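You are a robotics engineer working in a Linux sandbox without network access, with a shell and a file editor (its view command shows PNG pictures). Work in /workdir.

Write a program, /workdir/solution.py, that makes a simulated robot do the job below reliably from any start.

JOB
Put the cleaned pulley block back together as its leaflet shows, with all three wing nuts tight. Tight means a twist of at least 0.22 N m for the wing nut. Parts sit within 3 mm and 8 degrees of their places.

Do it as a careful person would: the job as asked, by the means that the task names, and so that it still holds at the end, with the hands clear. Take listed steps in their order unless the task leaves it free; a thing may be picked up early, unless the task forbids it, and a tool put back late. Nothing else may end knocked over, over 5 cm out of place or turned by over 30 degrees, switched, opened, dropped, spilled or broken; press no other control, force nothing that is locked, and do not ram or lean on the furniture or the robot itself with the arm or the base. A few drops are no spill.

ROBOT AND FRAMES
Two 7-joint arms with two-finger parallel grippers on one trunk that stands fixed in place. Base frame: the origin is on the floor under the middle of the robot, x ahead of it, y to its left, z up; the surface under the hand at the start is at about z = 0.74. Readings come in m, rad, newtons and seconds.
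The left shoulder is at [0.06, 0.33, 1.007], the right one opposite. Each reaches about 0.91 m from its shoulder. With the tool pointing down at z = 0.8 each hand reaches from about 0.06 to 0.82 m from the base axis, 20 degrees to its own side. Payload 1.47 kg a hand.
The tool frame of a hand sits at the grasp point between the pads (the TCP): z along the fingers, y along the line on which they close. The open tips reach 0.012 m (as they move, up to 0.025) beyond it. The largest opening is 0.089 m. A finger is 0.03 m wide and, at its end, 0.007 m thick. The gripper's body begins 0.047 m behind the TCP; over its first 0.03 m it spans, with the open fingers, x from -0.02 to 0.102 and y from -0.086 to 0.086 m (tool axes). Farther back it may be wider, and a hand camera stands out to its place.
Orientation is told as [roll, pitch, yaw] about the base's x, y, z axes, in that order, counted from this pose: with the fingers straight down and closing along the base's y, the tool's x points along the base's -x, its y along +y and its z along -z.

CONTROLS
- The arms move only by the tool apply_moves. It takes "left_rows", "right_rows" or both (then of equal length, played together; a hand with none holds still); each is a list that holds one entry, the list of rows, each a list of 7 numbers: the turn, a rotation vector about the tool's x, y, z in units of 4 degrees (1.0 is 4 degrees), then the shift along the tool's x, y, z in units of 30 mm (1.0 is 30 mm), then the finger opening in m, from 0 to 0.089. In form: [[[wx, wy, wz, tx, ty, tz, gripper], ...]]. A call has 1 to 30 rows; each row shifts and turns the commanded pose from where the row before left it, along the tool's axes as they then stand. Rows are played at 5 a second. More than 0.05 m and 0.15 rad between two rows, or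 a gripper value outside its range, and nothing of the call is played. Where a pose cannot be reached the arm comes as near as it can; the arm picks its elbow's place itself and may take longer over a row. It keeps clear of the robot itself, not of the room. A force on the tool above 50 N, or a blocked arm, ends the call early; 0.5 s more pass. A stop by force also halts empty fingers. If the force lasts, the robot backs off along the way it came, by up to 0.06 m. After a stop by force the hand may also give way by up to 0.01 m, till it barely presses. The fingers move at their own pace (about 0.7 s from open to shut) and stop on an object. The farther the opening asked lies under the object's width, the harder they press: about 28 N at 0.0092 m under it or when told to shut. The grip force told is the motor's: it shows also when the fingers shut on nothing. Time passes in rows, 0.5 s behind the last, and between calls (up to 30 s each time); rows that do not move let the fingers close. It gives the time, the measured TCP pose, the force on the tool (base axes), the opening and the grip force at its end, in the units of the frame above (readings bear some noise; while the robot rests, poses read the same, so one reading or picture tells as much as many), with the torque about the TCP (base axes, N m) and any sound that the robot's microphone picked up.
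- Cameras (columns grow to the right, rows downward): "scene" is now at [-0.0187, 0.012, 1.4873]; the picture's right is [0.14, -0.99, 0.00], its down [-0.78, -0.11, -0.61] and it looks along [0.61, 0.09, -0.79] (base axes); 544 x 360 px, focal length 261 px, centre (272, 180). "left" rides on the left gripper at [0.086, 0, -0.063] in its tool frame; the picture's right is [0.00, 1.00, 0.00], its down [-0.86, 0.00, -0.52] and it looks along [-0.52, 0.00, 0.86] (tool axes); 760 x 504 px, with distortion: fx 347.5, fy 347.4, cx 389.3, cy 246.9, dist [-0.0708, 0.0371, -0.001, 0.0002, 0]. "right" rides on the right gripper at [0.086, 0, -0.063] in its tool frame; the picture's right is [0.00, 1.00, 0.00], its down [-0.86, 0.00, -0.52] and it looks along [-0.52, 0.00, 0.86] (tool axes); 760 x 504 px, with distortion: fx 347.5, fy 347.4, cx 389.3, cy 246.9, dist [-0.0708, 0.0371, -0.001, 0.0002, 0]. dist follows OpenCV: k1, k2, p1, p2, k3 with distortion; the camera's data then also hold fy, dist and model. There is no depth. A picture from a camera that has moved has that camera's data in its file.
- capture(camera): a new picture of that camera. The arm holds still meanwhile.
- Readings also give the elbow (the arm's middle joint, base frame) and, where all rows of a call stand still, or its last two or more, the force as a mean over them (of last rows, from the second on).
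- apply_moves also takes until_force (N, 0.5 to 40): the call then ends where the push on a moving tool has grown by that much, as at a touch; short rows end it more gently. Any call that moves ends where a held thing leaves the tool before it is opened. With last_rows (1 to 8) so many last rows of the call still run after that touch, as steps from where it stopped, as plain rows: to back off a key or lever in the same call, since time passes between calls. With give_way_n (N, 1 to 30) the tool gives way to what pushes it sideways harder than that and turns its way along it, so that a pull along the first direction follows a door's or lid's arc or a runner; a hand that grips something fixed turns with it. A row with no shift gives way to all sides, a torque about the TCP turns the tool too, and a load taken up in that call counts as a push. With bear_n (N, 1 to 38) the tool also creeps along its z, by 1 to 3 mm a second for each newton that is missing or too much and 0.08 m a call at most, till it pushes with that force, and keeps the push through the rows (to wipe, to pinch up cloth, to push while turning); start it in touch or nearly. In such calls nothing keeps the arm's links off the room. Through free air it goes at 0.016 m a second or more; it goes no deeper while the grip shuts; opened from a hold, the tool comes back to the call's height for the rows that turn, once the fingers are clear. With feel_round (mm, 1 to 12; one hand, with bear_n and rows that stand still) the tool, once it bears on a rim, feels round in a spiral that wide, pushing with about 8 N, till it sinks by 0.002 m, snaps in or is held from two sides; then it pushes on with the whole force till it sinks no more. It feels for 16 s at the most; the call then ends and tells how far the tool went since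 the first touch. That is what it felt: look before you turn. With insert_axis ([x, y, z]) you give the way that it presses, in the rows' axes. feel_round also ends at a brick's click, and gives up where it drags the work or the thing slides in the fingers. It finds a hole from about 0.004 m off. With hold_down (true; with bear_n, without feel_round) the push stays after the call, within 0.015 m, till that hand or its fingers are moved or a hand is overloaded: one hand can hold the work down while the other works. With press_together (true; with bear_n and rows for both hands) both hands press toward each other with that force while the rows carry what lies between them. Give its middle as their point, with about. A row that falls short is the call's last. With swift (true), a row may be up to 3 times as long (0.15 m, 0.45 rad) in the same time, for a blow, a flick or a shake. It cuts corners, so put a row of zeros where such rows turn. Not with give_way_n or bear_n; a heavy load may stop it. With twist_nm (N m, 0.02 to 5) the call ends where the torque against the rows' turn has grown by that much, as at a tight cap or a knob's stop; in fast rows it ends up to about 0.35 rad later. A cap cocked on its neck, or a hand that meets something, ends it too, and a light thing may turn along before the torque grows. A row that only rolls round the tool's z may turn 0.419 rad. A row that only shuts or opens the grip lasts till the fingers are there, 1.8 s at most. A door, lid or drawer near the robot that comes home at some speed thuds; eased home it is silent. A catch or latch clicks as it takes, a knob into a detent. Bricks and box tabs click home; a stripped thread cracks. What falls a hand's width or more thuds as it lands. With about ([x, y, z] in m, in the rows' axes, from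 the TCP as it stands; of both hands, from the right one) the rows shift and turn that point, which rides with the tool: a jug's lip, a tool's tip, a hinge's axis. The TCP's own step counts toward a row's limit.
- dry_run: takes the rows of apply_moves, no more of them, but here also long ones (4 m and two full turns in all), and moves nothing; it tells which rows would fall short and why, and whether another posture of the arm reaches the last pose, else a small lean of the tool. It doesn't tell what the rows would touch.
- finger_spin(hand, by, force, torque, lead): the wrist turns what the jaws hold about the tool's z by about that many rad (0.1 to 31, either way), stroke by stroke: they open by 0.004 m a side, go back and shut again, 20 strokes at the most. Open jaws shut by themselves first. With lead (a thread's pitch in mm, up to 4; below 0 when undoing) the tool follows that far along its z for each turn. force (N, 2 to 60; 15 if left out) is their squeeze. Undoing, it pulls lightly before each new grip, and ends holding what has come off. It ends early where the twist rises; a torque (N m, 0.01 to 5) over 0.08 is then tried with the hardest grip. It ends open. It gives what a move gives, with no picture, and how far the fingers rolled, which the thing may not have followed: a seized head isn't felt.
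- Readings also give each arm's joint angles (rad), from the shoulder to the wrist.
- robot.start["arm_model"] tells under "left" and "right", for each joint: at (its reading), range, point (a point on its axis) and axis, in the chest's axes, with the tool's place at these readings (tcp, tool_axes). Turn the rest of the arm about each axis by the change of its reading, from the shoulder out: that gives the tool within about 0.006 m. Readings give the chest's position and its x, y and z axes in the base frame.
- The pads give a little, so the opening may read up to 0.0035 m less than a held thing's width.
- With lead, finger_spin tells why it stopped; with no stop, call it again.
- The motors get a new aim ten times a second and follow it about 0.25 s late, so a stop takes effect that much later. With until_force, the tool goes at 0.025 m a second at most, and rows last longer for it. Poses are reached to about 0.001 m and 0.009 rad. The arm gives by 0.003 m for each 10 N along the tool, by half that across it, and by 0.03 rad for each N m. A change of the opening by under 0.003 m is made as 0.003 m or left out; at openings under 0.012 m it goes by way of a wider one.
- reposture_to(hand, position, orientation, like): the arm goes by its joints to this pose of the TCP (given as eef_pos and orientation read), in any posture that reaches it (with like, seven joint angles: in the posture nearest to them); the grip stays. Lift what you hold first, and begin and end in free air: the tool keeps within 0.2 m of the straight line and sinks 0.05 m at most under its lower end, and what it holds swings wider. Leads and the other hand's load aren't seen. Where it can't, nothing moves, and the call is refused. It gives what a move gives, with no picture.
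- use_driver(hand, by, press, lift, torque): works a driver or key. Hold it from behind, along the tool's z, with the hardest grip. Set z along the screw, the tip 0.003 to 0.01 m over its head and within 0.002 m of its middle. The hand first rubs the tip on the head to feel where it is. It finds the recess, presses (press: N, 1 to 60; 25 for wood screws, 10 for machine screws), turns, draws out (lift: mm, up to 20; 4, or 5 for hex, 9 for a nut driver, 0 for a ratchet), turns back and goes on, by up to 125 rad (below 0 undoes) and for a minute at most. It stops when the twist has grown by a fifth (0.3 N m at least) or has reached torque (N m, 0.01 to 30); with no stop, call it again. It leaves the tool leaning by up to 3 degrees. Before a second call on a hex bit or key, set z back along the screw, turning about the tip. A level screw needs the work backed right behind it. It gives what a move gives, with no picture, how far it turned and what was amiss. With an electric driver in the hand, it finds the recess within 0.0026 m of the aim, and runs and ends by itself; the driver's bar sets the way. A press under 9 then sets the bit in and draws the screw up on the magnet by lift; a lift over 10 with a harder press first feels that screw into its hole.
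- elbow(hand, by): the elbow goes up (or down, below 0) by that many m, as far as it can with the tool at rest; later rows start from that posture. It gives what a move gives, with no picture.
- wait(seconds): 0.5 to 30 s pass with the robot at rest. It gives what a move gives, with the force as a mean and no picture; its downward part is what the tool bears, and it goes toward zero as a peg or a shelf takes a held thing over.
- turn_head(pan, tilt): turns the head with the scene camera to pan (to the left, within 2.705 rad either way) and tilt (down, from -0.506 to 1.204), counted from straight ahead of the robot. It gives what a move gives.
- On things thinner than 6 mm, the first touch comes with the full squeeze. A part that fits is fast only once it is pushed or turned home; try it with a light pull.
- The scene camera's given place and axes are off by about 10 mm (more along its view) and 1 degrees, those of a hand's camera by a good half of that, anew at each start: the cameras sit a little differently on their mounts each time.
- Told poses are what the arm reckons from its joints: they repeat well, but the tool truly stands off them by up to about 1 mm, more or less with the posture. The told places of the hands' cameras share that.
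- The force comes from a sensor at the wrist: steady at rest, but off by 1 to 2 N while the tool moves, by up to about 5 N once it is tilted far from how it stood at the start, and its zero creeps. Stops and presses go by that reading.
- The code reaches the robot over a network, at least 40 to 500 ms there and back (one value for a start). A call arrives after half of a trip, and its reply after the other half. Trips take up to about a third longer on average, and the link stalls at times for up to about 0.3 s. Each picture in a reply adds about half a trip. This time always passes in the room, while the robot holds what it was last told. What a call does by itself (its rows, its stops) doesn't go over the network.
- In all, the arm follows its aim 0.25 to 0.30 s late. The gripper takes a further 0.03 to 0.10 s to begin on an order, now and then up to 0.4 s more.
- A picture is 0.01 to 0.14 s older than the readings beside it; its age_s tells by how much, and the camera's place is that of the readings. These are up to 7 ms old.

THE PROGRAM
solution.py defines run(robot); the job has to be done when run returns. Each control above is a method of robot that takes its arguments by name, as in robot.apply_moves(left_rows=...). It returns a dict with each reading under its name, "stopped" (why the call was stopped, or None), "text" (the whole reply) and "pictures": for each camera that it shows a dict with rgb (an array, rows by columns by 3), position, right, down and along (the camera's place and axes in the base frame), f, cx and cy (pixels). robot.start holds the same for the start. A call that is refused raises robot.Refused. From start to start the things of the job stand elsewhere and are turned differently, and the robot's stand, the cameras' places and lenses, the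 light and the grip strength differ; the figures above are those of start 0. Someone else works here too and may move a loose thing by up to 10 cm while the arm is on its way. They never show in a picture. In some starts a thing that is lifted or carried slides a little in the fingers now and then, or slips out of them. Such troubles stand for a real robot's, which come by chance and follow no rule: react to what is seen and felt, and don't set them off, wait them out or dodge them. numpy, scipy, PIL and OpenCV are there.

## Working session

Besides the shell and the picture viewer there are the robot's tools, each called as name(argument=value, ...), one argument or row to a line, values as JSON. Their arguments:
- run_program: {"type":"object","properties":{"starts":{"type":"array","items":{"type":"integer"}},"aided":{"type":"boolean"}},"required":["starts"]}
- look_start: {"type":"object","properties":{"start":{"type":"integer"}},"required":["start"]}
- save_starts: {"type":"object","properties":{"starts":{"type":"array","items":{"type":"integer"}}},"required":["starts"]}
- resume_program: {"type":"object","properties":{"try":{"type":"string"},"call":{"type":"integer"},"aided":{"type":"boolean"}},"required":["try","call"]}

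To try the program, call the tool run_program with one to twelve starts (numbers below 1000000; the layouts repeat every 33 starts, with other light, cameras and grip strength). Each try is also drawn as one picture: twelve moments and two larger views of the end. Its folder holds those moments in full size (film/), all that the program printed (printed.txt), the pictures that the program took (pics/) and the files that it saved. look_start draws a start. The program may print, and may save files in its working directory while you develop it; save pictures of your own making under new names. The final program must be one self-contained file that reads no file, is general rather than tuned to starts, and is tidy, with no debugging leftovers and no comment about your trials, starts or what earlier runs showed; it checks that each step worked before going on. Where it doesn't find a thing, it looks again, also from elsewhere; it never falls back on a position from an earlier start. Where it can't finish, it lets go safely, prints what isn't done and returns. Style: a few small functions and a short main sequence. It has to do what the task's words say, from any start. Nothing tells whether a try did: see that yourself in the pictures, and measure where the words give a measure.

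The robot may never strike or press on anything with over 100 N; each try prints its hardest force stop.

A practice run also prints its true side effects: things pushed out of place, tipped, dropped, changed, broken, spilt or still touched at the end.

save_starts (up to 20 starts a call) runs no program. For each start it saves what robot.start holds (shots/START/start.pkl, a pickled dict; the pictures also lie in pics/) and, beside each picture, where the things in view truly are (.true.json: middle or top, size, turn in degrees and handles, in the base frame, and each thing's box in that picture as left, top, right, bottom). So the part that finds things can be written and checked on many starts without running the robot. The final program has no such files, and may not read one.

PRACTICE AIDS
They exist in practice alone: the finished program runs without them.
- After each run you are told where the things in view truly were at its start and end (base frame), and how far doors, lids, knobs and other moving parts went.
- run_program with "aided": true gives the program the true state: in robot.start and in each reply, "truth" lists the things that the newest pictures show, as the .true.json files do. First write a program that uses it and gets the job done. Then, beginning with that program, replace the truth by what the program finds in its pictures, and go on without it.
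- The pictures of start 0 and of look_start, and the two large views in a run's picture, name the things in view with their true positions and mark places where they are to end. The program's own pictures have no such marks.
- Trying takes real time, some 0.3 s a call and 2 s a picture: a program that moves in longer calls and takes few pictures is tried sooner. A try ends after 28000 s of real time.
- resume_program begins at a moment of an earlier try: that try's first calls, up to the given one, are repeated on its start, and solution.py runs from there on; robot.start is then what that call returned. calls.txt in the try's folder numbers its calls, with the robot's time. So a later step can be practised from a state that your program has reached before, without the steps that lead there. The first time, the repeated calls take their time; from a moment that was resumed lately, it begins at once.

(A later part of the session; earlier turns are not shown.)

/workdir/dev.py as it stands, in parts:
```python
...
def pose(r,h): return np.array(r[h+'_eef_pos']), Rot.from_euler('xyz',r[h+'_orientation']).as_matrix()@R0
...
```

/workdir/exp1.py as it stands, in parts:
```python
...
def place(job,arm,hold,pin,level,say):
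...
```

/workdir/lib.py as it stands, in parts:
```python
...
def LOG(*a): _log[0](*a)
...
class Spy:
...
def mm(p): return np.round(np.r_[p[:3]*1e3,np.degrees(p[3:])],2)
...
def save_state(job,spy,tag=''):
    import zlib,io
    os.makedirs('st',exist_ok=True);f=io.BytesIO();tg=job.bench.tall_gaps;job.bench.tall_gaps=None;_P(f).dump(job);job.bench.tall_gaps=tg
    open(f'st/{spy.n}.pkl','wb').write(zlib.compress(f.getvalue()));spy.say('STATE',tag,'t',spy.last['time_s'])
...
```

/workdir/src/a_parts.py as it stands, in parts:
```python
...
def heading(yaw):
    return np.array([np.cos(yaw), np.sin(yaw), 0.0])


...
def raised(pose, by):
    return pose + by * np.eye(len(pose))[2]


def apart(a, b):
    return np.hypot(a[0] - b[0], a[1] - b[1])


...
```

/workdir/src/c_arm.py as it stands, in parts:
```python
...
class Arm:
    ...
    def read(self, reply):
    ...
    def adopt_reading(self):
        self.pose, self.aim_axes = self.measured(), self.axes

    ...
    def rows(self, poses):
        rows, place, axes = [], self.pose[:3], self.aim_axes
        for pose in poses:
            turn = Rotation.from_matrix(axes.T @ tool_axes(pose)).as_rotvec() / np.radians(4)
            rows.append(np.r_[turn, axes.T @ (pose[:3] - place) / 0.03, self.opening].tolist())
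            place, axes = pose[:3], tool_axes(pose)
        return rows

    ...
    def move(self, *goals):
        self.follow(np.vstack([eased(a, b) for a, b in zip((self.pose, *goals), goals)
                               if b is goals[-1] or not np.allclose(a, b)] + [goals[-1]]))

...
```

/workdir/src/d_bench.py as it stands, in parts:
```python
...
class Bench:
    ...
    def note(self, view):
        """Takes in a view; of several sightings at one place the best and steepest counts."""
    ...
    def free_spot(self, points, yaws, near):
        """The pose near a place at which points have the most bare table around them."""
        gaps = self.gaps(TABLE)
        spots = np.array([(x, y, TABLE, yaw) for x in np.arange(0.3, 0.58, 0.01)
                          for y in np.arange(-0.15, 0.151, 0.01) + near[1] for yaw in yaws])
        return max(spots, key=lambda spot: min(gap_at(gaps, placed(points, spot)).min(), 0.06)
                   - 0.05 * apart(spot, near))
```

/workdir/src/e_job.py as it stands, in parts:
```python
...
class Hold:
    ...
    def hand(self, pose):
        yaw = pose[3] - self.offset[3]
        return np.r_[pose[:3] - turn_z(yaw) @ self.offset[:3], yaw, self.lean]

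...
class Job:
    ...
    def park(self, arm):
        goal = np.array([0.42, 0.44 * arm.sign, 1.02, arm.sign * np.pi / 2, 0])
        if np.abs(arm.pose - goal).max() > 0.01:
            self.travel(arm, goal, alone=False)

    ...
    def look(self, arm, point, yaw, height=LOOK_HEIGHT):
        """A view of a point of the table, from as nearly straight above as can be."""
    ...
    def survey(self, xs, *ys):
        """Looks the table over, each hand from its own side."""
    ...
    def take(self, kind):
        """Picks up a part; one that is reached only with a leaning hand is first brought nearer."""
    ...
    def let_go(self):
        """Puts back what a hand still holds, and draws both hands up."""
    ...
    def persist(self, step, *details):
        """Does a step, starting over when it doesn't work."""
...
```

run_program(
  starts=[0,9,22,15,27],
)

```text
start 0: the program ran to its end; ended at 1372 s after 585 calls; force stops 0; side effects: none; picture: runs/023_start0/film.png
truly, at the start (base frame, m): red pinned cheek plate middle [0.574, -0.028, 0.77], turned -172.0 degrees; grooved sheave middle [0.493, 0.456, 0.748], turned -153.0 degrees; brass bush middle [0.572, 0.35, 0.749], turned -41.0 degrees; tall black spacer middle [0.343, 0.203, 0.749], turned -127.0 degrees; short silver collar middle [0.891, -0.135, 0.746], turned 176.0 degrees; grooved sheave middle [0.474, 0.067, 0.748], turned 86.0 degrees; brass bush middle [0.584, 0.25, 0.749], turned -171.0 degrees; tall black spacer middle [0.551, 0.115, 0.749], turned -68.0 degrees; short silver collar middle [0.408, -0.012, 0.746], turned -39.0 degrees; yellow hook middle [0.604, 0.15, 0.748], turned 93.0 degrees; grey middle plate middle [0.576, -0.183, 0.756], turned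 -93.0 degrees; red cover plate middle [0.667, -0.174, 0.756], turned -93.0 degrees; wide washer middle [0.696, 0.172, 0.756], turned -85.0 degrees; wide washer middle [0.7, 0.118, 0.756], turned -85.0 degrees; wide washer middle [0.705, 0.063, 0.756], turned -85.0 degrees; wing nut middle [0.484, 0.167, 0.749], turned 167.0 degrees
truly, at the end (base frame, m): red pinned cheek plate middle [0.446, -0.087, 0.77], turned 129.0 degrees; grooved sheave middle [0.445, -0.088, 0.753], turned 65.0 degrees; yellow hook middle [0.39, -0.018, 0.765], turned -50.0 degrees; grey middle plate middle [0.466, -0.112, 0.765], turned -51.0 degrees; red cover plate middle [0.446, -0.087, 0.787], turned 129.0 degrees; wide washer middle [0.48, -0.13, 0.791], turned 37.0 degrees; wide washer middle [0.411, -0.045, 0.791], turned 24.0 degrees; wide washer middle [0.446, -0.088, 0.791], turned 27.0 degrees; wing nut middle [0.411, -0.044, 0.801], turned -68.0 degrees; wing nut middle [0.446, -0.087, 0.801], turned -167.0 degrees; wing nut middle [0.48, -0.13, 0.801], turned 129.0 degrees; rusty size twenty-four socket middle [0.515, -0.435, 0.758], turned -90.0 degrees; rusty size fourteen socket middle [0.515, -0.5, 0.753], turned -90.0 degrees; rusty size seventeen socket middle [0.515, -0.37, 0.754], turned -90.0 degrees; rusty size twelve socket middle [0.58, -0.435, 0.752], turned -90.0 degrees; rusty size twenty-two socket middle [0.58, -0.5, 0.756], turned -90.0 degrees
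done [np.float64(0.35), np.float64(0.5), np.float64(0.33)]

start 9: the program ran to its end; ended at 1381 s after 576 calls; force stops 0; side effects: none; picture: runs/023_start9/film.png
truly, at the start (base frame, m): red pinned cheek plate middle [0.581, 0.186, 0.77], turned 79.0 degrees; grooved sheave middle [0.667, 0.502, 0.748], turned 113.0 degrees; brass bush middle [0.475, 0.238, 0.749], turned -151.0 degrees; tall black spacer middle [0.513, 0.401, 0.749], turned 14.0 degrees; short silver collar middle [0.505, 0.348, 0.746], turned -165.0 degrees; grooved sheave middle [0.616, 0.414, 0.748], turned -90.0 degrees; brass bush middle [0.736, 0.385, 0.749], turned 150.0 degrees; tall black spacer middle [0.412, 0.053, 0.749], turned 20.0 degrees; short silver collar middle [0.556, -0.092, 0.746], turned -101.0 degrees; yellow hook middle [0.727, 0.294, 0.748], turned 82.0 degrees; grey middle plate middle [0.734, -0.121, 0.756], turned -102.0 degrees; red cover plate middle [0.825, -0.128, 0.756], turned -102.0 degrees; wide washer middle [0.673, 0.163, 0.756], turned -83.0 degrees; wide washer middle [0.679, 0.108, 0.756], turned -83.0 degrees; wide washer middle [0.685, 0.054, 0.756], turned -83.0 degrees; wing nut middle [0.648, -0.063, 0.749], turned -114.0 degrees
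truly, at the end (base frame, m): red pinned cheek plate middle [0.461, 0.01, 0.77], turned 107.0 degrees; yellow hook middle [0.487, -0.074, 0.765], turned 109.0 degrees; grey middle plate middle [0.452, 0.04, 0.765], turned 107.0 degrees; red cover plate middle [0.461, 0.01, 0.787], turned 107.0 degrees; wide washer middle [0.477, -0.042, 0.791], turned -153.0 degrees; wide washer middle [0.461, 0.01, 0.791], turned -151.0 degrees; wide washer middle [0.445, 0.062, 0.791], turned -148.0 degrees; wing nut middle [0.461, 0.01, 0.801], turned 4.0 degrees; wing nut middle [0.444, 0.062, 0.801], turned 121.0 degrees; wing nut middle [0.477, -0.043, 0.801], turned -2.0 degrees; rusty size fourteen socket middle [0.515, -0.45, 0.753], turned -90.0 degrees; rusty size twenty-four socket middle [0.515, -0.385, 0.758], turned -90.0 degrees; rusty size seventeen socket middle [0.515, -0.32, 0.754], turned -90.0 degrees; rusty size twenty-two socket middle [0.58, -0.45, 0.756], turned -90.0 degrees; rusty size twelve socket middle [0.58, -0.385, 0.752], turned -90.0 degrees; rusty size nineteen socket middle [0.58, -0.32, 0.755], turned -90.0 degrees
done [np.float64(0.32), np.float64(0.43), np.float64(0.37)]

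start 22: the program ran to its end; ended at 1388 s after 702 calls; force stops 0; side effects: none; picture: runs/023_start22/film.png
truly, at the start (base frame, m): red pinned cheek plate middle [0.6, 0.207, 0.77], turned -93.0 degrees; grooved sheave middle [0.675, 0.505, 0.748], turned 53.0 degrees; brass bush middle [0.406, 0.219, 0.749], turned -173.0 degrees; tall black spacer middle [0.509, 0.121, 0.749], turned 141.0 degrees; short silver collar middle [0.444, 0.04, 0.746], turned 82.0 degrees; grooved sheave middle [0.639, 0.048, 0.748], turned -125.0 degrees; brass bush middle [0.795, 0.134, 0.749], turned -155.0 degrees; tall black spacer middle [0.722, -0.033, 0.749], turned -47.0 degrees; short silver collar middle [0.55, 0.063, 0.746], turned 30.0 degrees; yellow hook middle [0.629, 0.395, 0.748], turned -130.0 degrees; grey middle plate middle [0.746, -0.164, 0.756], turned -82.0 degrees; red cover plate middle [0.834, -0.139, 0.756], turned -82.0 degrees; wide washer middle [0.735, 0.19, 0.756], turned -90.0 degrees; wide washer middle [0.735, 0.135, 0.756], turned -90.0 degrees; wide washer middle [0.735, 0.08, 0.756], turned -90.0 degrees; wing nut middle [0.672, 0.251, 0.749], turned 48.0 degrees
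truly, at the end (base frame, m): red pinned cheek plate middle [0.434, -0.03, 0.77], turned 1.0 degrees; grooved sheave middle [0.434, -0.03, 0.791], turned 39.0 degrees; yellow hook middle [0.523, -0.03, 0.764], turned -179.0 degrees; grey middle plate middle [0.403, -0.03, 0.765], turned -180.0 degrees; red cover plate middle [0.834, -0.139, 0.756], turned -82.0 degrees; rusty size fourteen socket middle [0.565, -0.45, 0.753], turned -90.0 degrees; rusty size twenty-four socket middle [0.565, -0.385, 0.758], turned -90.0 degrees; rusty size seventeen socket middle [0.565, -0.32, 0.754], turned -90.0 degrees; rusty size twenty-two socket middle [0.63, -0.45, 0.756], turned -90.0 degrees; rusty size twelve socket middle [0.63, -0.385, 0.752], turned -90.0 degrees; rusty size nineteen socket middle [0.63, -0.32, 0.755], turned -90.0 degrees; white rack base middle [0.62, -0.6, 0.792], turned -90.0 degrees; long grey tube middle [0.71, -0.47, 0.762], turned -90.0 degrees; short black collar middle [0.71, -0.405, 0.747], turned -90.0 degrees; red banana plug middle [0.402, 0.758, 0.747], turned 176.0 degrees; orange lifting handle middle [0.74, -0.55, 0.757], turned -90.0 degrees
not done the sheave won't go on

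start 15: the program ran to its end; ended at 1154 s after 554 calls; force stops 0; side effects: none; picture: runs/023_start15/film.png
truly, at the start (base frame, m): red pinned cheek plate middle [0.535, -0.052, 0.77], turned 89.0 degrees; grooved sheave middle [0.695, 0.422, 0.748], turned -162.0 degrees; brass bush middle [0.761, 0.331, 0.749], turned -36.0 degrees; tall black spacer middle [0.668, 0.163, 0.749], turned 177.0 degrees; short silver collar middle [0.699, 0.247, 0.746], turned 1.0 degrees; grooved sheave middle [0.603, 0.215, 0.748], turned -1.0 degrees; brass bush middle [0.738, 0.252, 0.749], turned -115.0 degrees; tall black spacer middle [0.71, 0.33, 0.749], turned -43.0 degrees; short silver collar middle [0.536, 0.132, 0.746], turned -40.0 degrees; yellow hook middle [0.471, 0.206, 0.748], turned 100.0 degrees; grey middle plate middle [0.673, -0.048, 0.756], turned -100.0 degrees; red cover plate middle [0.763, -0.052, 0.756], turned -100.0 degrees; wide washer middle [0.719, 0.174, 0.756], turned -86.0 degrees; wide washer middle [0.723, 0.119, 0.756], turned -86.0 degrees; wide washer middle [0.727, 0.064, 0.756], turned -86.0 degrees; wing nut middle [0.794, 0.179, 0.749], turned 32.0 degrees
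truly, at the end (base frame, m): red pinned cheek plate middle [0.454, 0.014, 0.77], turned -65.0 degrees; yellow hook middle [0.492, -0.065, 0.765], turned 118.0 degrees; grey middle plate middle [0.44, 0.043, 0.765], turned 115.0 degrees; red cover plate middle [0.454, 0.015, 0.787], turned 115.0 degrees; wide washer middle [0.477, -0.035, 0.791], turned -140.0 degrees; wide washer middle [0.454, 0.015, 0.791], turned -139.0 degrees; wide washer middle [0.43, 0.064, 0.791], turned -140.0 degrees; wing nut middle [0.478, -0.035, 0.801], turned 111.0 degrees; wing nut middle [0.454, 0.014, 0.801], turned -66.0 degrees; wing nut middle [0.43, 0.064, 0.801], turned -143.0 degrees; rusty size fourteen socket middle [0.565, -0.45, 0.753], turned -90.0 degrees; rusty size twenty-four socket middle [0.565, -0.385, 0.758], turned -90.0 degrees; rusty size seventeen socket middle [0.565, -0.32, 0.754], turned -90.0 degrees; rusty size twenty-two socket middle [0.63, -0.45, 0.756], turned -90.0 degrees; rusty size twelve socket middle [0.63, -0.385, 0.752], turned -90.0 degrees; rusty size nineteen socket middle [0.63, -0.32, 0.755], turned -90.0 degrees
done [np.float64(0.32), np.float64(0.49), np.float64(0.42)]

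start 27: the program ran to its end; ended at 1140 s after 567 calls; force stops 0; side effects: none; picture: runs/023_start27/film.png
truly, at the start (base frame, m): red pinned cheek plate middle [0.529, -0.002, 0.77], turned 44.0 degrees; grooved sheave middle [0.56, 0.376, 0.748], turned -57.0 degrees; brass bush middle [0.701, 0.36, 0.749], turned -20.0 degrees; tall black spacer middle [0.623, 0.237, 0.749], turned -128.0 degrees; short silver collar middle [0.75, -0.005, 0.746], turned 179.0 degrees; grooved sheave middle [0.554, 0.177, 0.748], turned -108.0 degrees; brass bush middle [0.565, 0.294, 0.749], turned 49.0 degrees; tall black spacer middle [0.393, 0.077, 0.749], turned -157.0 degrees; short silver collar middle [0.572, -0.162, 0.746], turned -16.0 degrees; yellow hook middle [0.384, 0.189, 0.748], turned 82.0 degrees; grey middle plate middle [0.662, -0.222, 0.756], turned -101.0 degrees; red cover plate middle [0.752, -0.228, 0.756], turned -101.0 degrees; wide washer middle [0.681, 0.216, 0.756], turned -96.0 degrees; wide washer middle [0.676, 0.161, 0.756], turned -96.0 degrees; wide washer middle [0.67, 0.106, 0.756], turned -96.0 degrees; wing nut middle [0.795, -0.126, 0.749], turned -163.0 degrees
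truly, at the end (base frame, m): red pinned cheek plate middle [0.447, 0.035, 0.77], turned -56.0 degrees; yellow hook middle [0.496, -0.039, 0.765], turned 126.0 degrees; grey middle plate middle [0.43, 0.061, 0.765], turned 124.0 degrees; red cover plate middle [0.447, 0.035, 0.787], turned 123.0 degrees; wide washer middle [0.478, -0.011, 0.791], turned -147.0 degrees; wide washer middle [0.447, 0.035, 0.791], turned -139.0 degrees; wide washer middle [0.417, 0.081, 0.791], turned -136.0 degrees; wing nut middle [0.417, 0.081, 0.801], turned 43.0 degrees; wing nut middle [0.478, -0.011, 0.801], turned 19.0 degrees; wing nut middle [0.447, 0.035, 0.801], turned -146.0 degrees; rusty size twenty-four socket middle [0.515, -0.435, 0.758], turned -90.0 degrees; rusty size fourteen socket middle [0.515, -0.5, 0.753], turned -90.0 degrees; rusty size seventeen socket middle [0.515, -0.37, 0.754], turned -90.0 degrees; rusty size twelve socket middle [0.58, -0.435, 0.752], turned -90.0 degrees; rusty size twenty-two socket middle [0.58, -0.5, 0.756], turned -90.0 degrees; rusty size nineteen socket middle [0.58, -0.37, 0.755], turned -90.0 degrees
done [np.float64(0.34), np.float64(0.42), np.float64(0.37)]
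```

```bash
cd /workdir && ./lg 023_start22 | cut -c1-170 | awk -F'[][]' '$2>=285 && $2<=420' | grep -v locate | head -70; grep -c thud runs/023_*/log.txt; grep TROUBLE runs/023_*/log.txt | cut -c1-150
```

```text
[288] hover sheave left 0.0 0.99 [0. 0. 0. 0.]
[290] gripped 0.0553 [-0.19 -0.35  0.44 -0.13  0.  ]
[293] seat sheave True [-0.47 -0.29 15.5   0.11 -0.17] [ 0.1  0.  -2.3]
[297] block left [-0.2  -0.19  0.   -0.25] 0.91 0.74 0.74
[297] on sheave 0.45 [-0.69 -1.38  0.    0.  ]
[318] survey [('wing nut', 669.0, 254.0, 0.9), ('washer', 735.0, 81.0, 0.98), ('washer', 735.0, 192.0, 0.98), ('washer', 735.0, 136.0, 0.99), ('wing nut', 654.0, -124.0, 
[350] survey [('wing nut', 669.0, 254.0, 0.9), ('washer', 735.0, 81.0, 0.98), ('washer', 735.0, 192.0, 0.98), ('washer', 735.0, 136.0, 0.99), ('wing nut', 654.0, -124.0, 
[350] TROUBLE no sheave is to be seen
[352] block right [-0.56 -0.95  0.    0.35] 0.86 0.67 0.7
[352] on sheave 0.3 [0.69 1.38 0.   0.  ]
[376] survey [('wing nut', 669.0, 254.0, 0.9), ('washer', 735.0, 81.0, 0.98), ('washer', 735.0, 192.0, 0.98), ('washer', 735.0, 136.0, 0.99), ('wing nut', 654.0, -124.0, 
[408] survey [('wing nut', 669.0, 254.0, 0.9), ('washer', 735.0, 81.0, 0.98), ('washer', 735.0, 192.0, 0.98), ('washer', 735.0, 136.0, 0.99), ('wing nut', 654.0, -124.0, 
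[408] TROUBLE no sheave is to be seen
[410] block right [-0.22  0.22  0.    0.08] 0.9 0.68 0.7
[410] on sheave 0.32 [0.69 1.38 0.   0.  ]
runs/023_start0/log.txt:0
runs/023_start15/log.txt:0
runs/023_start22/log.txt:0
runs/023_start27/log.txt:0
runs/023_start9/log.txt:0
runs/023_start0/log.txt:[480] TROUBLE the left arm has not got where it was sent
runs/023_start22/log.txt:[111] TROUBLE the left arm has not got where it was sent
runs/023_start22/log.txt:[165] TROUBLE the left arm has not got where it was sent
runs/023_start22/log.txt:[221] TROUBLE the left arm has not got where it was sent
runs/023_start22/log.txt:[350] TROUBLE no sheave is to be seen
runs/023_start22/log.txt:[408] TROUBLE no sheave is to be seen
runs/023_start22/log.txt:[466] TROUBLE no sheave is to be seen
runs/023_start22/log.txt:[524] TROUBLE no sheave is to be seen
runs/023_start22/log.txt:[580] TROUBLE no sheave is to be seen
runs/023_start22/log.txt:[641] TROUBLE no sheave is to be seen
runs/023_start22/log.txt:[697] TROUBLE no sheave is to be seen
runs/023_start9/log.txt:[84] TROUBLE the left arm has not got where it was sent
```

View /workdir/runs/023_start22/film.png

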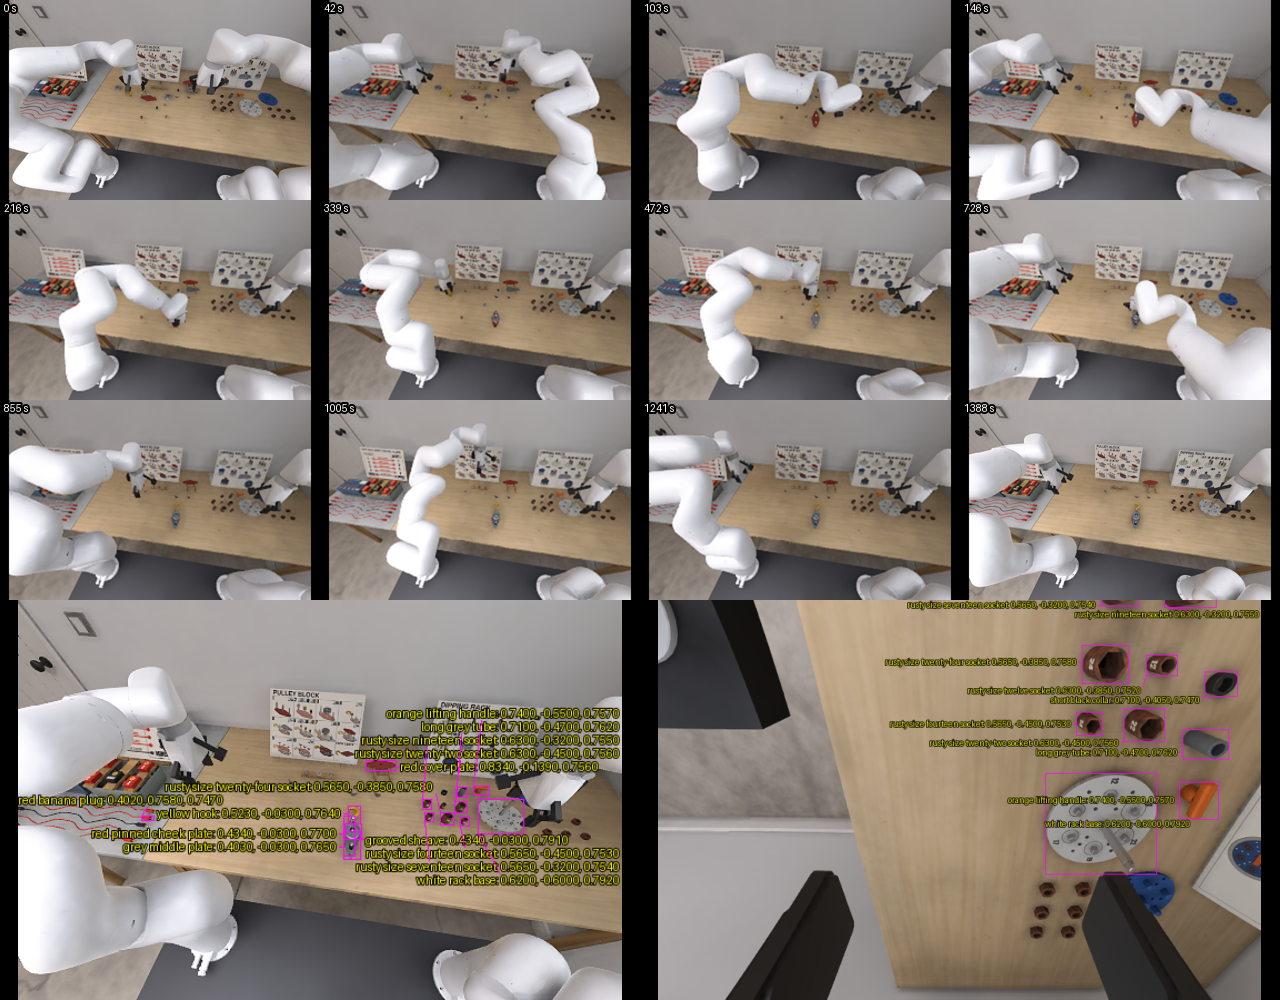

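```bash
cd /workdir && f(){ awk -F'[][]' -v a=$2 -v b=$3 '$2>=a && $2<=b' runs/$1/log.txt | grep -v -e 'pic' -e locate | cut -c1-290; echo; }; f 023_start0 478 484; f 023_start22 109 114; f 023_start22 163 168;  f 023_start22 219 223; f 023_start9 82 87
```

```text
[478]     apply l 7 {'until_force': 6} [0.3367, -0.209, 0.766] [0.0, -0.2, 139.6] F [-0.4, 0.2, 0.4] M [-0.04, -0.09, 0.03] w 0.0264 0.1 q [0.94, 0.72, 0.18, 1.63, -0.17, 0.81, 0.49] t 1150.7 
[479]     apply l 2  [0.3368, -0.2092, 0.7665] [0.0, -0.2, 139.6] F [-0.2, -0.1, 0.6] M [-0.01, -0.06, 0.03] w 0.0152 28.0 q [0.94, 0.72, 0.18, 1.63, -0.17, 0.81, 0.49] t 1152.4 
[479] gripped 0.0152 [-0.41 -0.5  -0.34 -0.07 -0.17]
[480]     apply l 21  [0.3445, -0.2035, 0.8013] [0.1, 0.1, 143.6] F [-0.4, 0.0, 0.2] M [-0.03, -0.1, 0.03] w 0.0 20.1 q [0.93, 0.65, 0.18, 1.64, -0.14, 0.87, 0.53] t 1154.3 stopped in row 6 (left hand): the held thing left the tool; the commanded p
[480] TROUBLE the left arm has not got where it was sent
[481]     apply l 2  [0.3444, -0.2036, 0.8014] [0.0, 0.0, 143.5] F [-0.1, -0.2, -0.1] M [0.0, -0.05, 0.03] w 0.008 0.1 q [0.93, 0.65, 0.18, 1.63, -0.14, 0.87, 0.53] t 1155.8 
[482]     apply l 5  [0.3444, -0.2032, 0.8602] [0.0, 0.0, 143.5] F [-0.1, 0.2, 0.0] M [-0.05, -0.04, 0.02] w 0.008 0.0 q [0.92, 0.56, 0.2, 1.59, -0.12, 1.0, 0.52] t 1157.6 
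[483]     apply l 15  [0.2858, -0.2035, 0.8612] [0.3, 20.0, 180.0] F [-0.1, -0.2, -0.1] M [0.01, -0.04, 0.04] w 0.0876 0.1 q [1.29, 0.41, -0.03, 1.86, -0.45, 0.81, 1.57] t 1161.5 

[109]     apply l 7 {'until_force': 6} [0.7904, 0.1374, 0.7689] [-0.3, 25.2, 164.9] F [-0.1, -0.2, 0.1] M [0.03, -0.01, 0.01] w 0.0308 0.1 q [0.23, 0.98, 0.04, 1.31, -0.07, 0.42, 0.04] t 230.3 
[110]     apply l 2  [0.7906, 0.1376, 0.7693] [-0.1, 24.7, 165.0] F [0.1, -0.2, 0.2] M [0.05, -0.05, 0.02] w 0.0184 27.6 q [0.23, 0.98, 0.04, 1.3, -0.06, 0.43, 0.03] t 231.3 
[110] gripped 0.0184 [-0.24  1.25  0.32  0.01 -0.31]
[111]     apply l 22  [0.7312, 0.1381, 0.8393] [-0.1, 24.9, 165.1] F [-0.5, -0.1, -0.7] M [0.02, -0.07, 0.01] w 0.0 22.8 q [0.25, 0.66, 0.04, 1.66, -0.07, 0.39, 0.07] t 233.5 stopped in row 8 (left hand): the held thing left the tool; the commanded p
[111] TROUBLE the left arm has not got where it was sent
[112]     apply l 2  [0.7314, 0.138, 0.839] [0.0, 24.9, 165.1] F [0.3, -0.4, -0.4] M [0.05, 0.01, 0.02] w 0.008 0.1 q [0.25, 0.66, 0.04, 1.66, -0.07, 0.39, 0.07] t 234.8 
[113]     apply l 5  [0.7317, 0.1383, 0.8587] [0.0, 24.9, 165.1] F [-0.1, -0.2, -0.5] M [0.03, -0.03, 0.01] w 0.008 0.0 q [0.24, 0.63, 0.04, 1.65, -0.07, 0.43, 0.07] t 236.4 
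[114]     apply l 20  [0.3748, -0.0299, 0.8602] [0.0, 20.0, -179.4] F [-0.1, 0.1, -0.4] M [-0.01, -0.03, -0.01] w 0.0876 0.0 q [1.01, 0.08, -0.08, 2.35, -0.53, 0.56, 1.36] t 241.6 

[163]     apply l 7 {'until_force': 6} [0.6061, 0.37, 0.7663] [-0.1, 0.1, -130.9] F [-0.5, -0.1, 0.2] M [0.0, -0.06, 0.0] w 0.0355 0.0 q [-0.01, 0.54, -0.06, 1.92, 0.05, 0.68, 0.75] t 341.0 
[164]     apply l 2  [0.6062, 0.37, 0.7664] [-0.1, 0.1, -130.9] F [-0.8, -0.1, 0.3] M [0.0, -0.08, 0.01] w 0.0239 28.0 q [-0.01, 0.54, -0.06, 1.92, 0.05, 0.68, 0.75] t 342.4 
[164] gripped 0.0239 [ 0.33 -0.35 -0.23  0.01  0.11]
[165]     apply l 25  [0.6045, 0.3631, 0.8] [0.3, 0.0, -131.6] F [0.0, 0.1, -0.4] M [0.0, 0.01, 0.0] w 0.0 22.5 q [-0.0, 0.47, -0.06, 1.93, 0.04, 0.74, 0.75] t 343.9 stopped in row 5 (left hand): the held thing left the tool; the commanded p
[165] TROUBLE the left arm has not got where it was sent
[166]     apply l 2  [0.6043, 0.3633, 0.8] [0.2, 0.1, -131.6] F [-0.4, 0.3, 0.1] M [-0.05, -0.04, -0.01] w 0.008 0.0 q [-0.0, 0.47, -0.06, 1.93, 0.04, 0.74, 0.75] t 345.1 
[167]     apply l 5  [0.6042, 0.3631, 0.86] [0.3, 0.1, -131.6] F [-0.3, 0.1, -0.3] M [-0.02, -0.03, 0.0] w 0.008 0.0 q [0.0, 0.36, -0.07, 1.89, 0.03, 0.88, 0.76] t 346.8 
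[168]     apply l 25  [0.4195, 0.4397, 1.0196] [0.0, 0.1, 90.1] F [0.0, 0.1, -0.3] M [-0.02, 0.01, 0.0] w 0.008 0.0 q [-0.1, -0.35, -0.17, 2.24, -0.06, 1.25, -1.81] t 352.4 

[219]     apply l 7 {'until_force': 6} [0.5497, 0.0634, 0.7663] [-0.1, 0.1, 150.0] F [-0.3, 0.0, 0.0] M [0.01, -0.03, 0.0] w 0.0315 0.1 q [0.44, 0.57, 0.06, 1.88, -0.05, 0.7, 0.01] t 465.9 
[220]     apply l 2  [0.5497, 0.0634, 0.7664] [-0.1, 0.1, 150.0] F [-0.4, 0.1, 0.1] M [-0.02, -0.06, 0.01] w 0.0199 27.5 q [0.44, 0.57, 0.06, 1.88, -0.06, 0.7, 0.01] t 467.1 
[220] gripped 0.0199 [-0.01 -0.18 -0.33  0.    0.11]
[221]     apply l 15  [0.5349, 0.0404, 0.8381] [-0.1, 0.0, 157.8] F [-0.3, 0.3, 0.1] M [-0.04, -0.03, 0.01] w 0.0 22.9 q [0.49, 0.43, 0.06, 1.85, -0.04, 0.86, 0.19] t 469.0 stopped in row 7 (left hand): the held thing left the tool; the commanded p
[221] TROUBLE the left arm has not got where it was sent
[222]     apply l 2  [0.5345, 0.0399, 0.8382] [0.0, 0.0, 157.6] F [-0.3, 0.1, 0.0] M [-0.02, -0.03, 0.01] w 0.008 0.1 q [0.49, 0.43, 0.07, 1.85, -0.04, 0.86, 0.18] t 470.2 
[223]     apply l 5  [0.5348, 0.0403, 0.86] [0.0, 0.1, 157.6] F [-0.5, 0.3, -0.3] M [-0.04, -0.04, 0.0] w 0.008 0.0 q [0.49, 0.4, 0.07, 1.83, -0.04, 0.91, 0.18] t 471.8 

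[82]     apply l 7 {'until_force': 6} [0.504, 0.3472, 0.7668] [0.1, 0.1, 179.8] F [-0.1, 0.4, -0.3] M [-0.07, 0.0, 0.0] w 0.0324 0.1 q [-0.18, 0.28, 0.13, 2.35, -0.07, 0.51, 0.01] t 213.0 
[83]     apply l 2  [0.5049, 0.3473, 0.767] [0.1, 0.1, 179.8] F [-0.1, 0.0, 0.7] M [-0.03, -0.02, 0.01] w 0.0192 27.3 q [-0.18, 0.29, 0.13, 2.34, -0.07, 0.52, 0.01] t 214.4 
[83] gripped 0.0192 [ 0.16 -0.37  0.25 -0.21  0.11]
[84]     apply l 23  [0.5042, 0.3429, 0.8011] [0.1, 0.2, -179.7] F [0.0, 0.2, 0.4] M [-0.03, 0.0, 0.01] w 0.0 21.0 q [-0.18, 0.2, 0.14, 2.34, -0.05, 0.61, 0.01] t 216.2 stopped in row 5 (left hand): the held thing left the tool; the commanded p
[84] TROUBLE the left arm has not got where it was sent
[85]     apply l 2  [0.5043, 0.3428, 0.8012] [0.1, 0.1, -179.7] F [0.2, 0.2, 0.2] M [-0.03, 0.04, 0.0] w 0.008 0.1 q [-0.18, 0.2, 0.14, 2.34, -0.05, 0.61, 0.01] t 217.8 
[86]     apply l 5  [0.5039, 0.3427, 0.8598] [0.1, 0.2, -179.7] F [0.6, 0.4, 0.0] M [-0.06, 0.1, 0.0] w 0.008 0.0 q [-0.18, 0.07, 0.15, 2.3, -0.01, 0.78, -0.02] t 219.8 
[87]     apply l 16  [0.3713, -0.0188, 0.8607] [0.0, 20.0, -179.6] F [0.1, 0.3, -0.1] M [-0.04, 0.02, 0.0] w 0.0884 0.0 q [0.19, 0.06, 0.72, 2.38, -0.61, 0.58, 1.41] t 224.0 
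```

```bash
cd /workdir && for f in runs/*/log.txt; do grep -H -B6 "left the tool" $f | grep -e "left the tool" -e hover | sed -e 's/F \[.*t \([0-9.]*\) stopped/ t \1/' | cut -c1-170; done | head -70
```

```text
runs/012_start0/log.txt-[259] hover bush left 0.0 0.96 [0. 0. 0. 0.]
runs/012_start0/log.txt:[263]     apply l 26  [0.5725, 0.3507, 0.8062] [-0.1, 0.0, 90.0]  t 613.5 in row 1 (left hand): the held thing left the tool; the commanded pose i
runs/012_start22/log.txt-[29] hover cheek plate left 0.0 0.96 [ 0.   -1.72  0.    0.  ]
runs/012_start22/log.txt:[33]     apply l 23  [0.4891, 0.0619, 0.8605] [0.0, -0.1, 148.0]  t 65.6 in row 13 (left hand): the held thing left the tool; the commanded pose 
runs/012_start22/log.txt-[91] hover collar left 0.0 0.98 [ 0.  -1.2  0.   0. ]
runs/012_start22/log.txt:[95]     apply l 26  [0.4129, 0.0337, 0.8714] [0.0, 7.1, 123.0]  t 201.7 in row 11 (left hand): the held thing left the tool; the commanded pose 
runs/012_start22/log.txt:[111]     apply l 11  [0.4859, -0.0214, 0.8591] [0.2, 0.2, 179.0]  t 229.9 in row 7 (left hand): the held thing left the tool; the commanded pose
runs/012_start22/log.txt-[138] hover collar left 0.0 0.98 [ 0.  -1.2  0.   0. ]
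runs/012_start22/log.txt:[142]     apply l 26  [0.4565, 0.1101, 0.8058] [0.0, 0.1, 89.6]  t 294.3 in row 1 (left hand): the held thing left the tool; the commanded pose i
runs/012_start9/log.txt-[145] hover hook left 0.0 0.97 [0. 0. 0. 0.]
runs/012_start9/log.txt:[149]     apply l 27  [0.7327, 0.3271, 0.8582] [-0.1, 0.1, 80.8]  t 367.5 in row 4 (left hand): the held thing left the tool; the commanded pose i
runs/014_start22/log.txt:[52]     apply l 4  [0.443, 0.0397, 0.8036] [-0.3, 0.1, 97.2]  t 90.9 in row 4 (left hand): the held thing left the tool; the commanded p
runs/014_start22/log.txt:[55] LOST collar hard dt 1.4 h 35 w 0.0 22.3 stopped in row 4 (left hand): the held thing left the tool; the comman (array([ -1.,  -1., -58.]), 0
runs/014_start22/log.txt:[186]     apply l 11  [0.5005, 0.1032, 0.8434] [0.2, 0.2, 89.6]  t 352.1 in row 7 (left hand): the held thing left the tool; the commanded p
runs/014_start22/log.txt:[189] LOST collar soft dt 3.3 h 75 w 0.0173 0.0 stopped in row 7 (left hand): the held thing left the tool; the comman (array([ 31., -29., -98.])
runs/014_start9/log.txt:[123]     apply l 10  [0.4854, 0.3734, 0.8429] [0.2, 0.1, 90.2]  t 278.6 in row 5 (left hand): the held thing left the tool; the commanded p
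runs/014_start9/log.txt:[126] LOST collar soft dt 6.6 h 75 w 0.0172 0.0 stopped in row 5 (left hand): the held thing left the tool; the comman (array([-44.,  54., -97.]),
runs/014_start9/log.txt:[158]     apply l 11  [0.4017, 0.3007, 0.8434] [0.0, -0.2, 88.7]  t 358.6 in row 11 (left hand): the held thing left the tool; the commanded 
runs/014_start9/log.txt:[161] LOST spacer soft dt 4.7 h 75 w 0.0124 0.0 stopped in row 11 (left hand): the held thing left the tool; the comma (array([ -8.,  55., -95.]),
runs/014_start9/log.txt:[212]     apply l 10  [0.4756, 0.2382, 0.7833] [0.0, -0.2, 88.9]  t 485.6 in row 10 (left hand): the held thing left the tool; the commanded 
runs/014_start9/log.txt:[215] LOST bush soft dt 8.4 h 15 w 0.0156 0.1 stopped in row 10 (left hand): the held thing left the tool; the comma (array([  1.,  -0., -34.]), 0
runs/014_start9/log.txt:[253]     apply l 11  [0.6167, 0.4128, 0.8392] [0.1, -0.1, 89.9]  t 579.5 in row 5 (left hand): the held thing left the tool; the commanded p
runs/014_start9/log.txt:[256] LOST sheave hard dt 3.6 h 75 w 0.0 22.3 stopped in row 5 (left hand): the held thing left the tool; the comman (array([  2.,   1., -91.]), 0
runs/014_start9/log.txt:[289]     apply l 10  [0.4529, 0.1632, 0.8423] [-0.1, -0.1, 128.1]  t 665.0 in row 6 (left hand): the held thing left the tool; the commanded p
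runs/014_start9/log.txt:[292] LOST wing nut hard dt 6.9 h 75 w 0.0 22.7 stopped in row 6 (left hand): the held thing left the tool; the comman (array([-29.,  35., -93.]),
runs/014_start9/log.txt:[405]     apply l 11  [0.4287, -0.0343, 0.8433] [-0.4, -0.1, 94.0]  t 941.9 in row 10 (left hand): the held thing left the tool; the commanded 
runs/014_start9/log.txt:[408] LOST collar soft dt 4.5 h 75 w 0.0168 0.0 stopped in row 10 (left hand): the held thing left the tool; the comma (array([ 76.,  -5., -98.]),
runs/015_start9/log.txt-[140] hover hook left 0.0 0.77 [ 0.   -1.96  0.   -2.15]
runs/015_start9/log.txt:[143]     apply l 30  [0.551, 0.071, 0.8342] [-0.1, -0.1, 68.5]  t 370.4 in row 30 (left hand): the held thing left the tool; the commanded  heard
runs/023_start0/log.txt-[477] hover wing nut left 0.0 0.89 [0.6 0.  0.  0. ]
runs/023_start0/log.txt:[480]     apply l 21  [0.3445, -0.2035, 0.8013] [0.1, 0.1, 143.6]  t 1154.3 in row 6 (left hand): the held thing left the tool; the commanded p
runs/023_start22/log.txt-[108] hover bush left 25.0 0.96 [0. 0. 0. 0.]
runs/023_start22/log.txt:[111]     apply l 22  [0.7312, 0.1381, 0.8393] [-0.1, 24.9, 165.1]  t 233.5 in row 8 (left hand): the held thing left the tool; the commanded p
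runs/023_start22/log.txt-[162] hover hook left 0.0 0.94 [0. 0. 0. 0.]
runs/023_start22/log.txt:[165]     apply l 25  [0.6045, 0.3631, 0.8] [0.3, 0.0, -131.6]  t 343.9 in row 5 (left hand): the held thing left the tool; the commanded p
runs/023_start22/log.txt-[218] hover collar left 0.0 0.98 [0. 0. 0. 0.]
runs/023_start22/log.txt:[221]     apply l 15  [0.5349, 0.0404, 0.8381] [-0.1, 0.0, 157.8]  t 469.0 in row 7 (left hand): the held thing left the tool; the commanded p
runs/023_start9/log.txt-[81] hover collar left 0.0 1.0 [0. 0. 0. 0.]
runs/023_start9/log.txt:[84]     apply l 23  [0.5042, 0.3429, 0.8011] [0.1, 0.2, -179.7]  t 216.2 in row 5 (left hand): the held thing left the tool; the commanded p
```

```bash
cd /workdir && cat > solution.py <<'EOF'
import sys; sys.path.insert(0,'/workdir')
from lib import *
def run(robot):
    spy=Spy(robot);job=Job(spy);B=job.bench
    rng=np.random.default_rng(int(robot.start['left_eef_pos'][0]*1e4))
    job.survey(*SWEEPS[0])
    job.persist(job.set_up_block);save_state(job,spy,'block')
    for kind in (NUT,COLLAR,SPACER,BUSH,NUT,COLLAR,SPACER,BUSH,NUT,HOOK,NUT,WASHER,NUT,NUT,MIDDLE):
        if not any(t.kind is kind for t in B.things): continue
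        try:
            arm=job.take(kind)
            spot=B.free_spot(np.zeros((1,3)),[0],np.r_[0.45,np.clip(arm.place[1],-0.15,0.3)])
            h=rng.choice([0.034,0.072,0.072])
            z=arm.hold.hand(np.r_[0,0,TABLE+h,0])[2]
            d=heading(rng.uniform(0,7));sp=rng.choice([0.015,0.03,0.03])
            goal=arm.pose.copy();goal[:3]=np.r_[spot[:2],z]-d*sp*4;goal[4]=min(goal[4],0.3)
            arm.move(raised(arm.pose,0.08),goal+[0,0,0.03,0,0],goal)
            way=goal+np.outer(np.arange(1,9),np.r_[d*sp,0,0]);rows=arm.rows(way)
            for r in rows[3:]: r[6]=min(kind.width+0.012,0.088)
            arm.read(spy.apply_moves(**{arm.side+'_rows':[rows]}));arm.adopt_reading();arm.hold=None;arm.opening=rows[-1][6]
            v=job.look(arm,spot,arm.pose[3]);old=list(B.things);B.note(v)
            LOG('DROP',kind.name,h,sp,mm(spot),arm.side,[(t.kind.name,mm(t.pose)) for t in B.things if t not in old and apart(t.pose,spot)<0.08])
            save_state(job,spy,'drop')
        except Trouble as t:
            LOG('TROUBLE',t);job.let_go()
    for a in job.arms: job.park(a)
EOF
```

```text
(no output)
```

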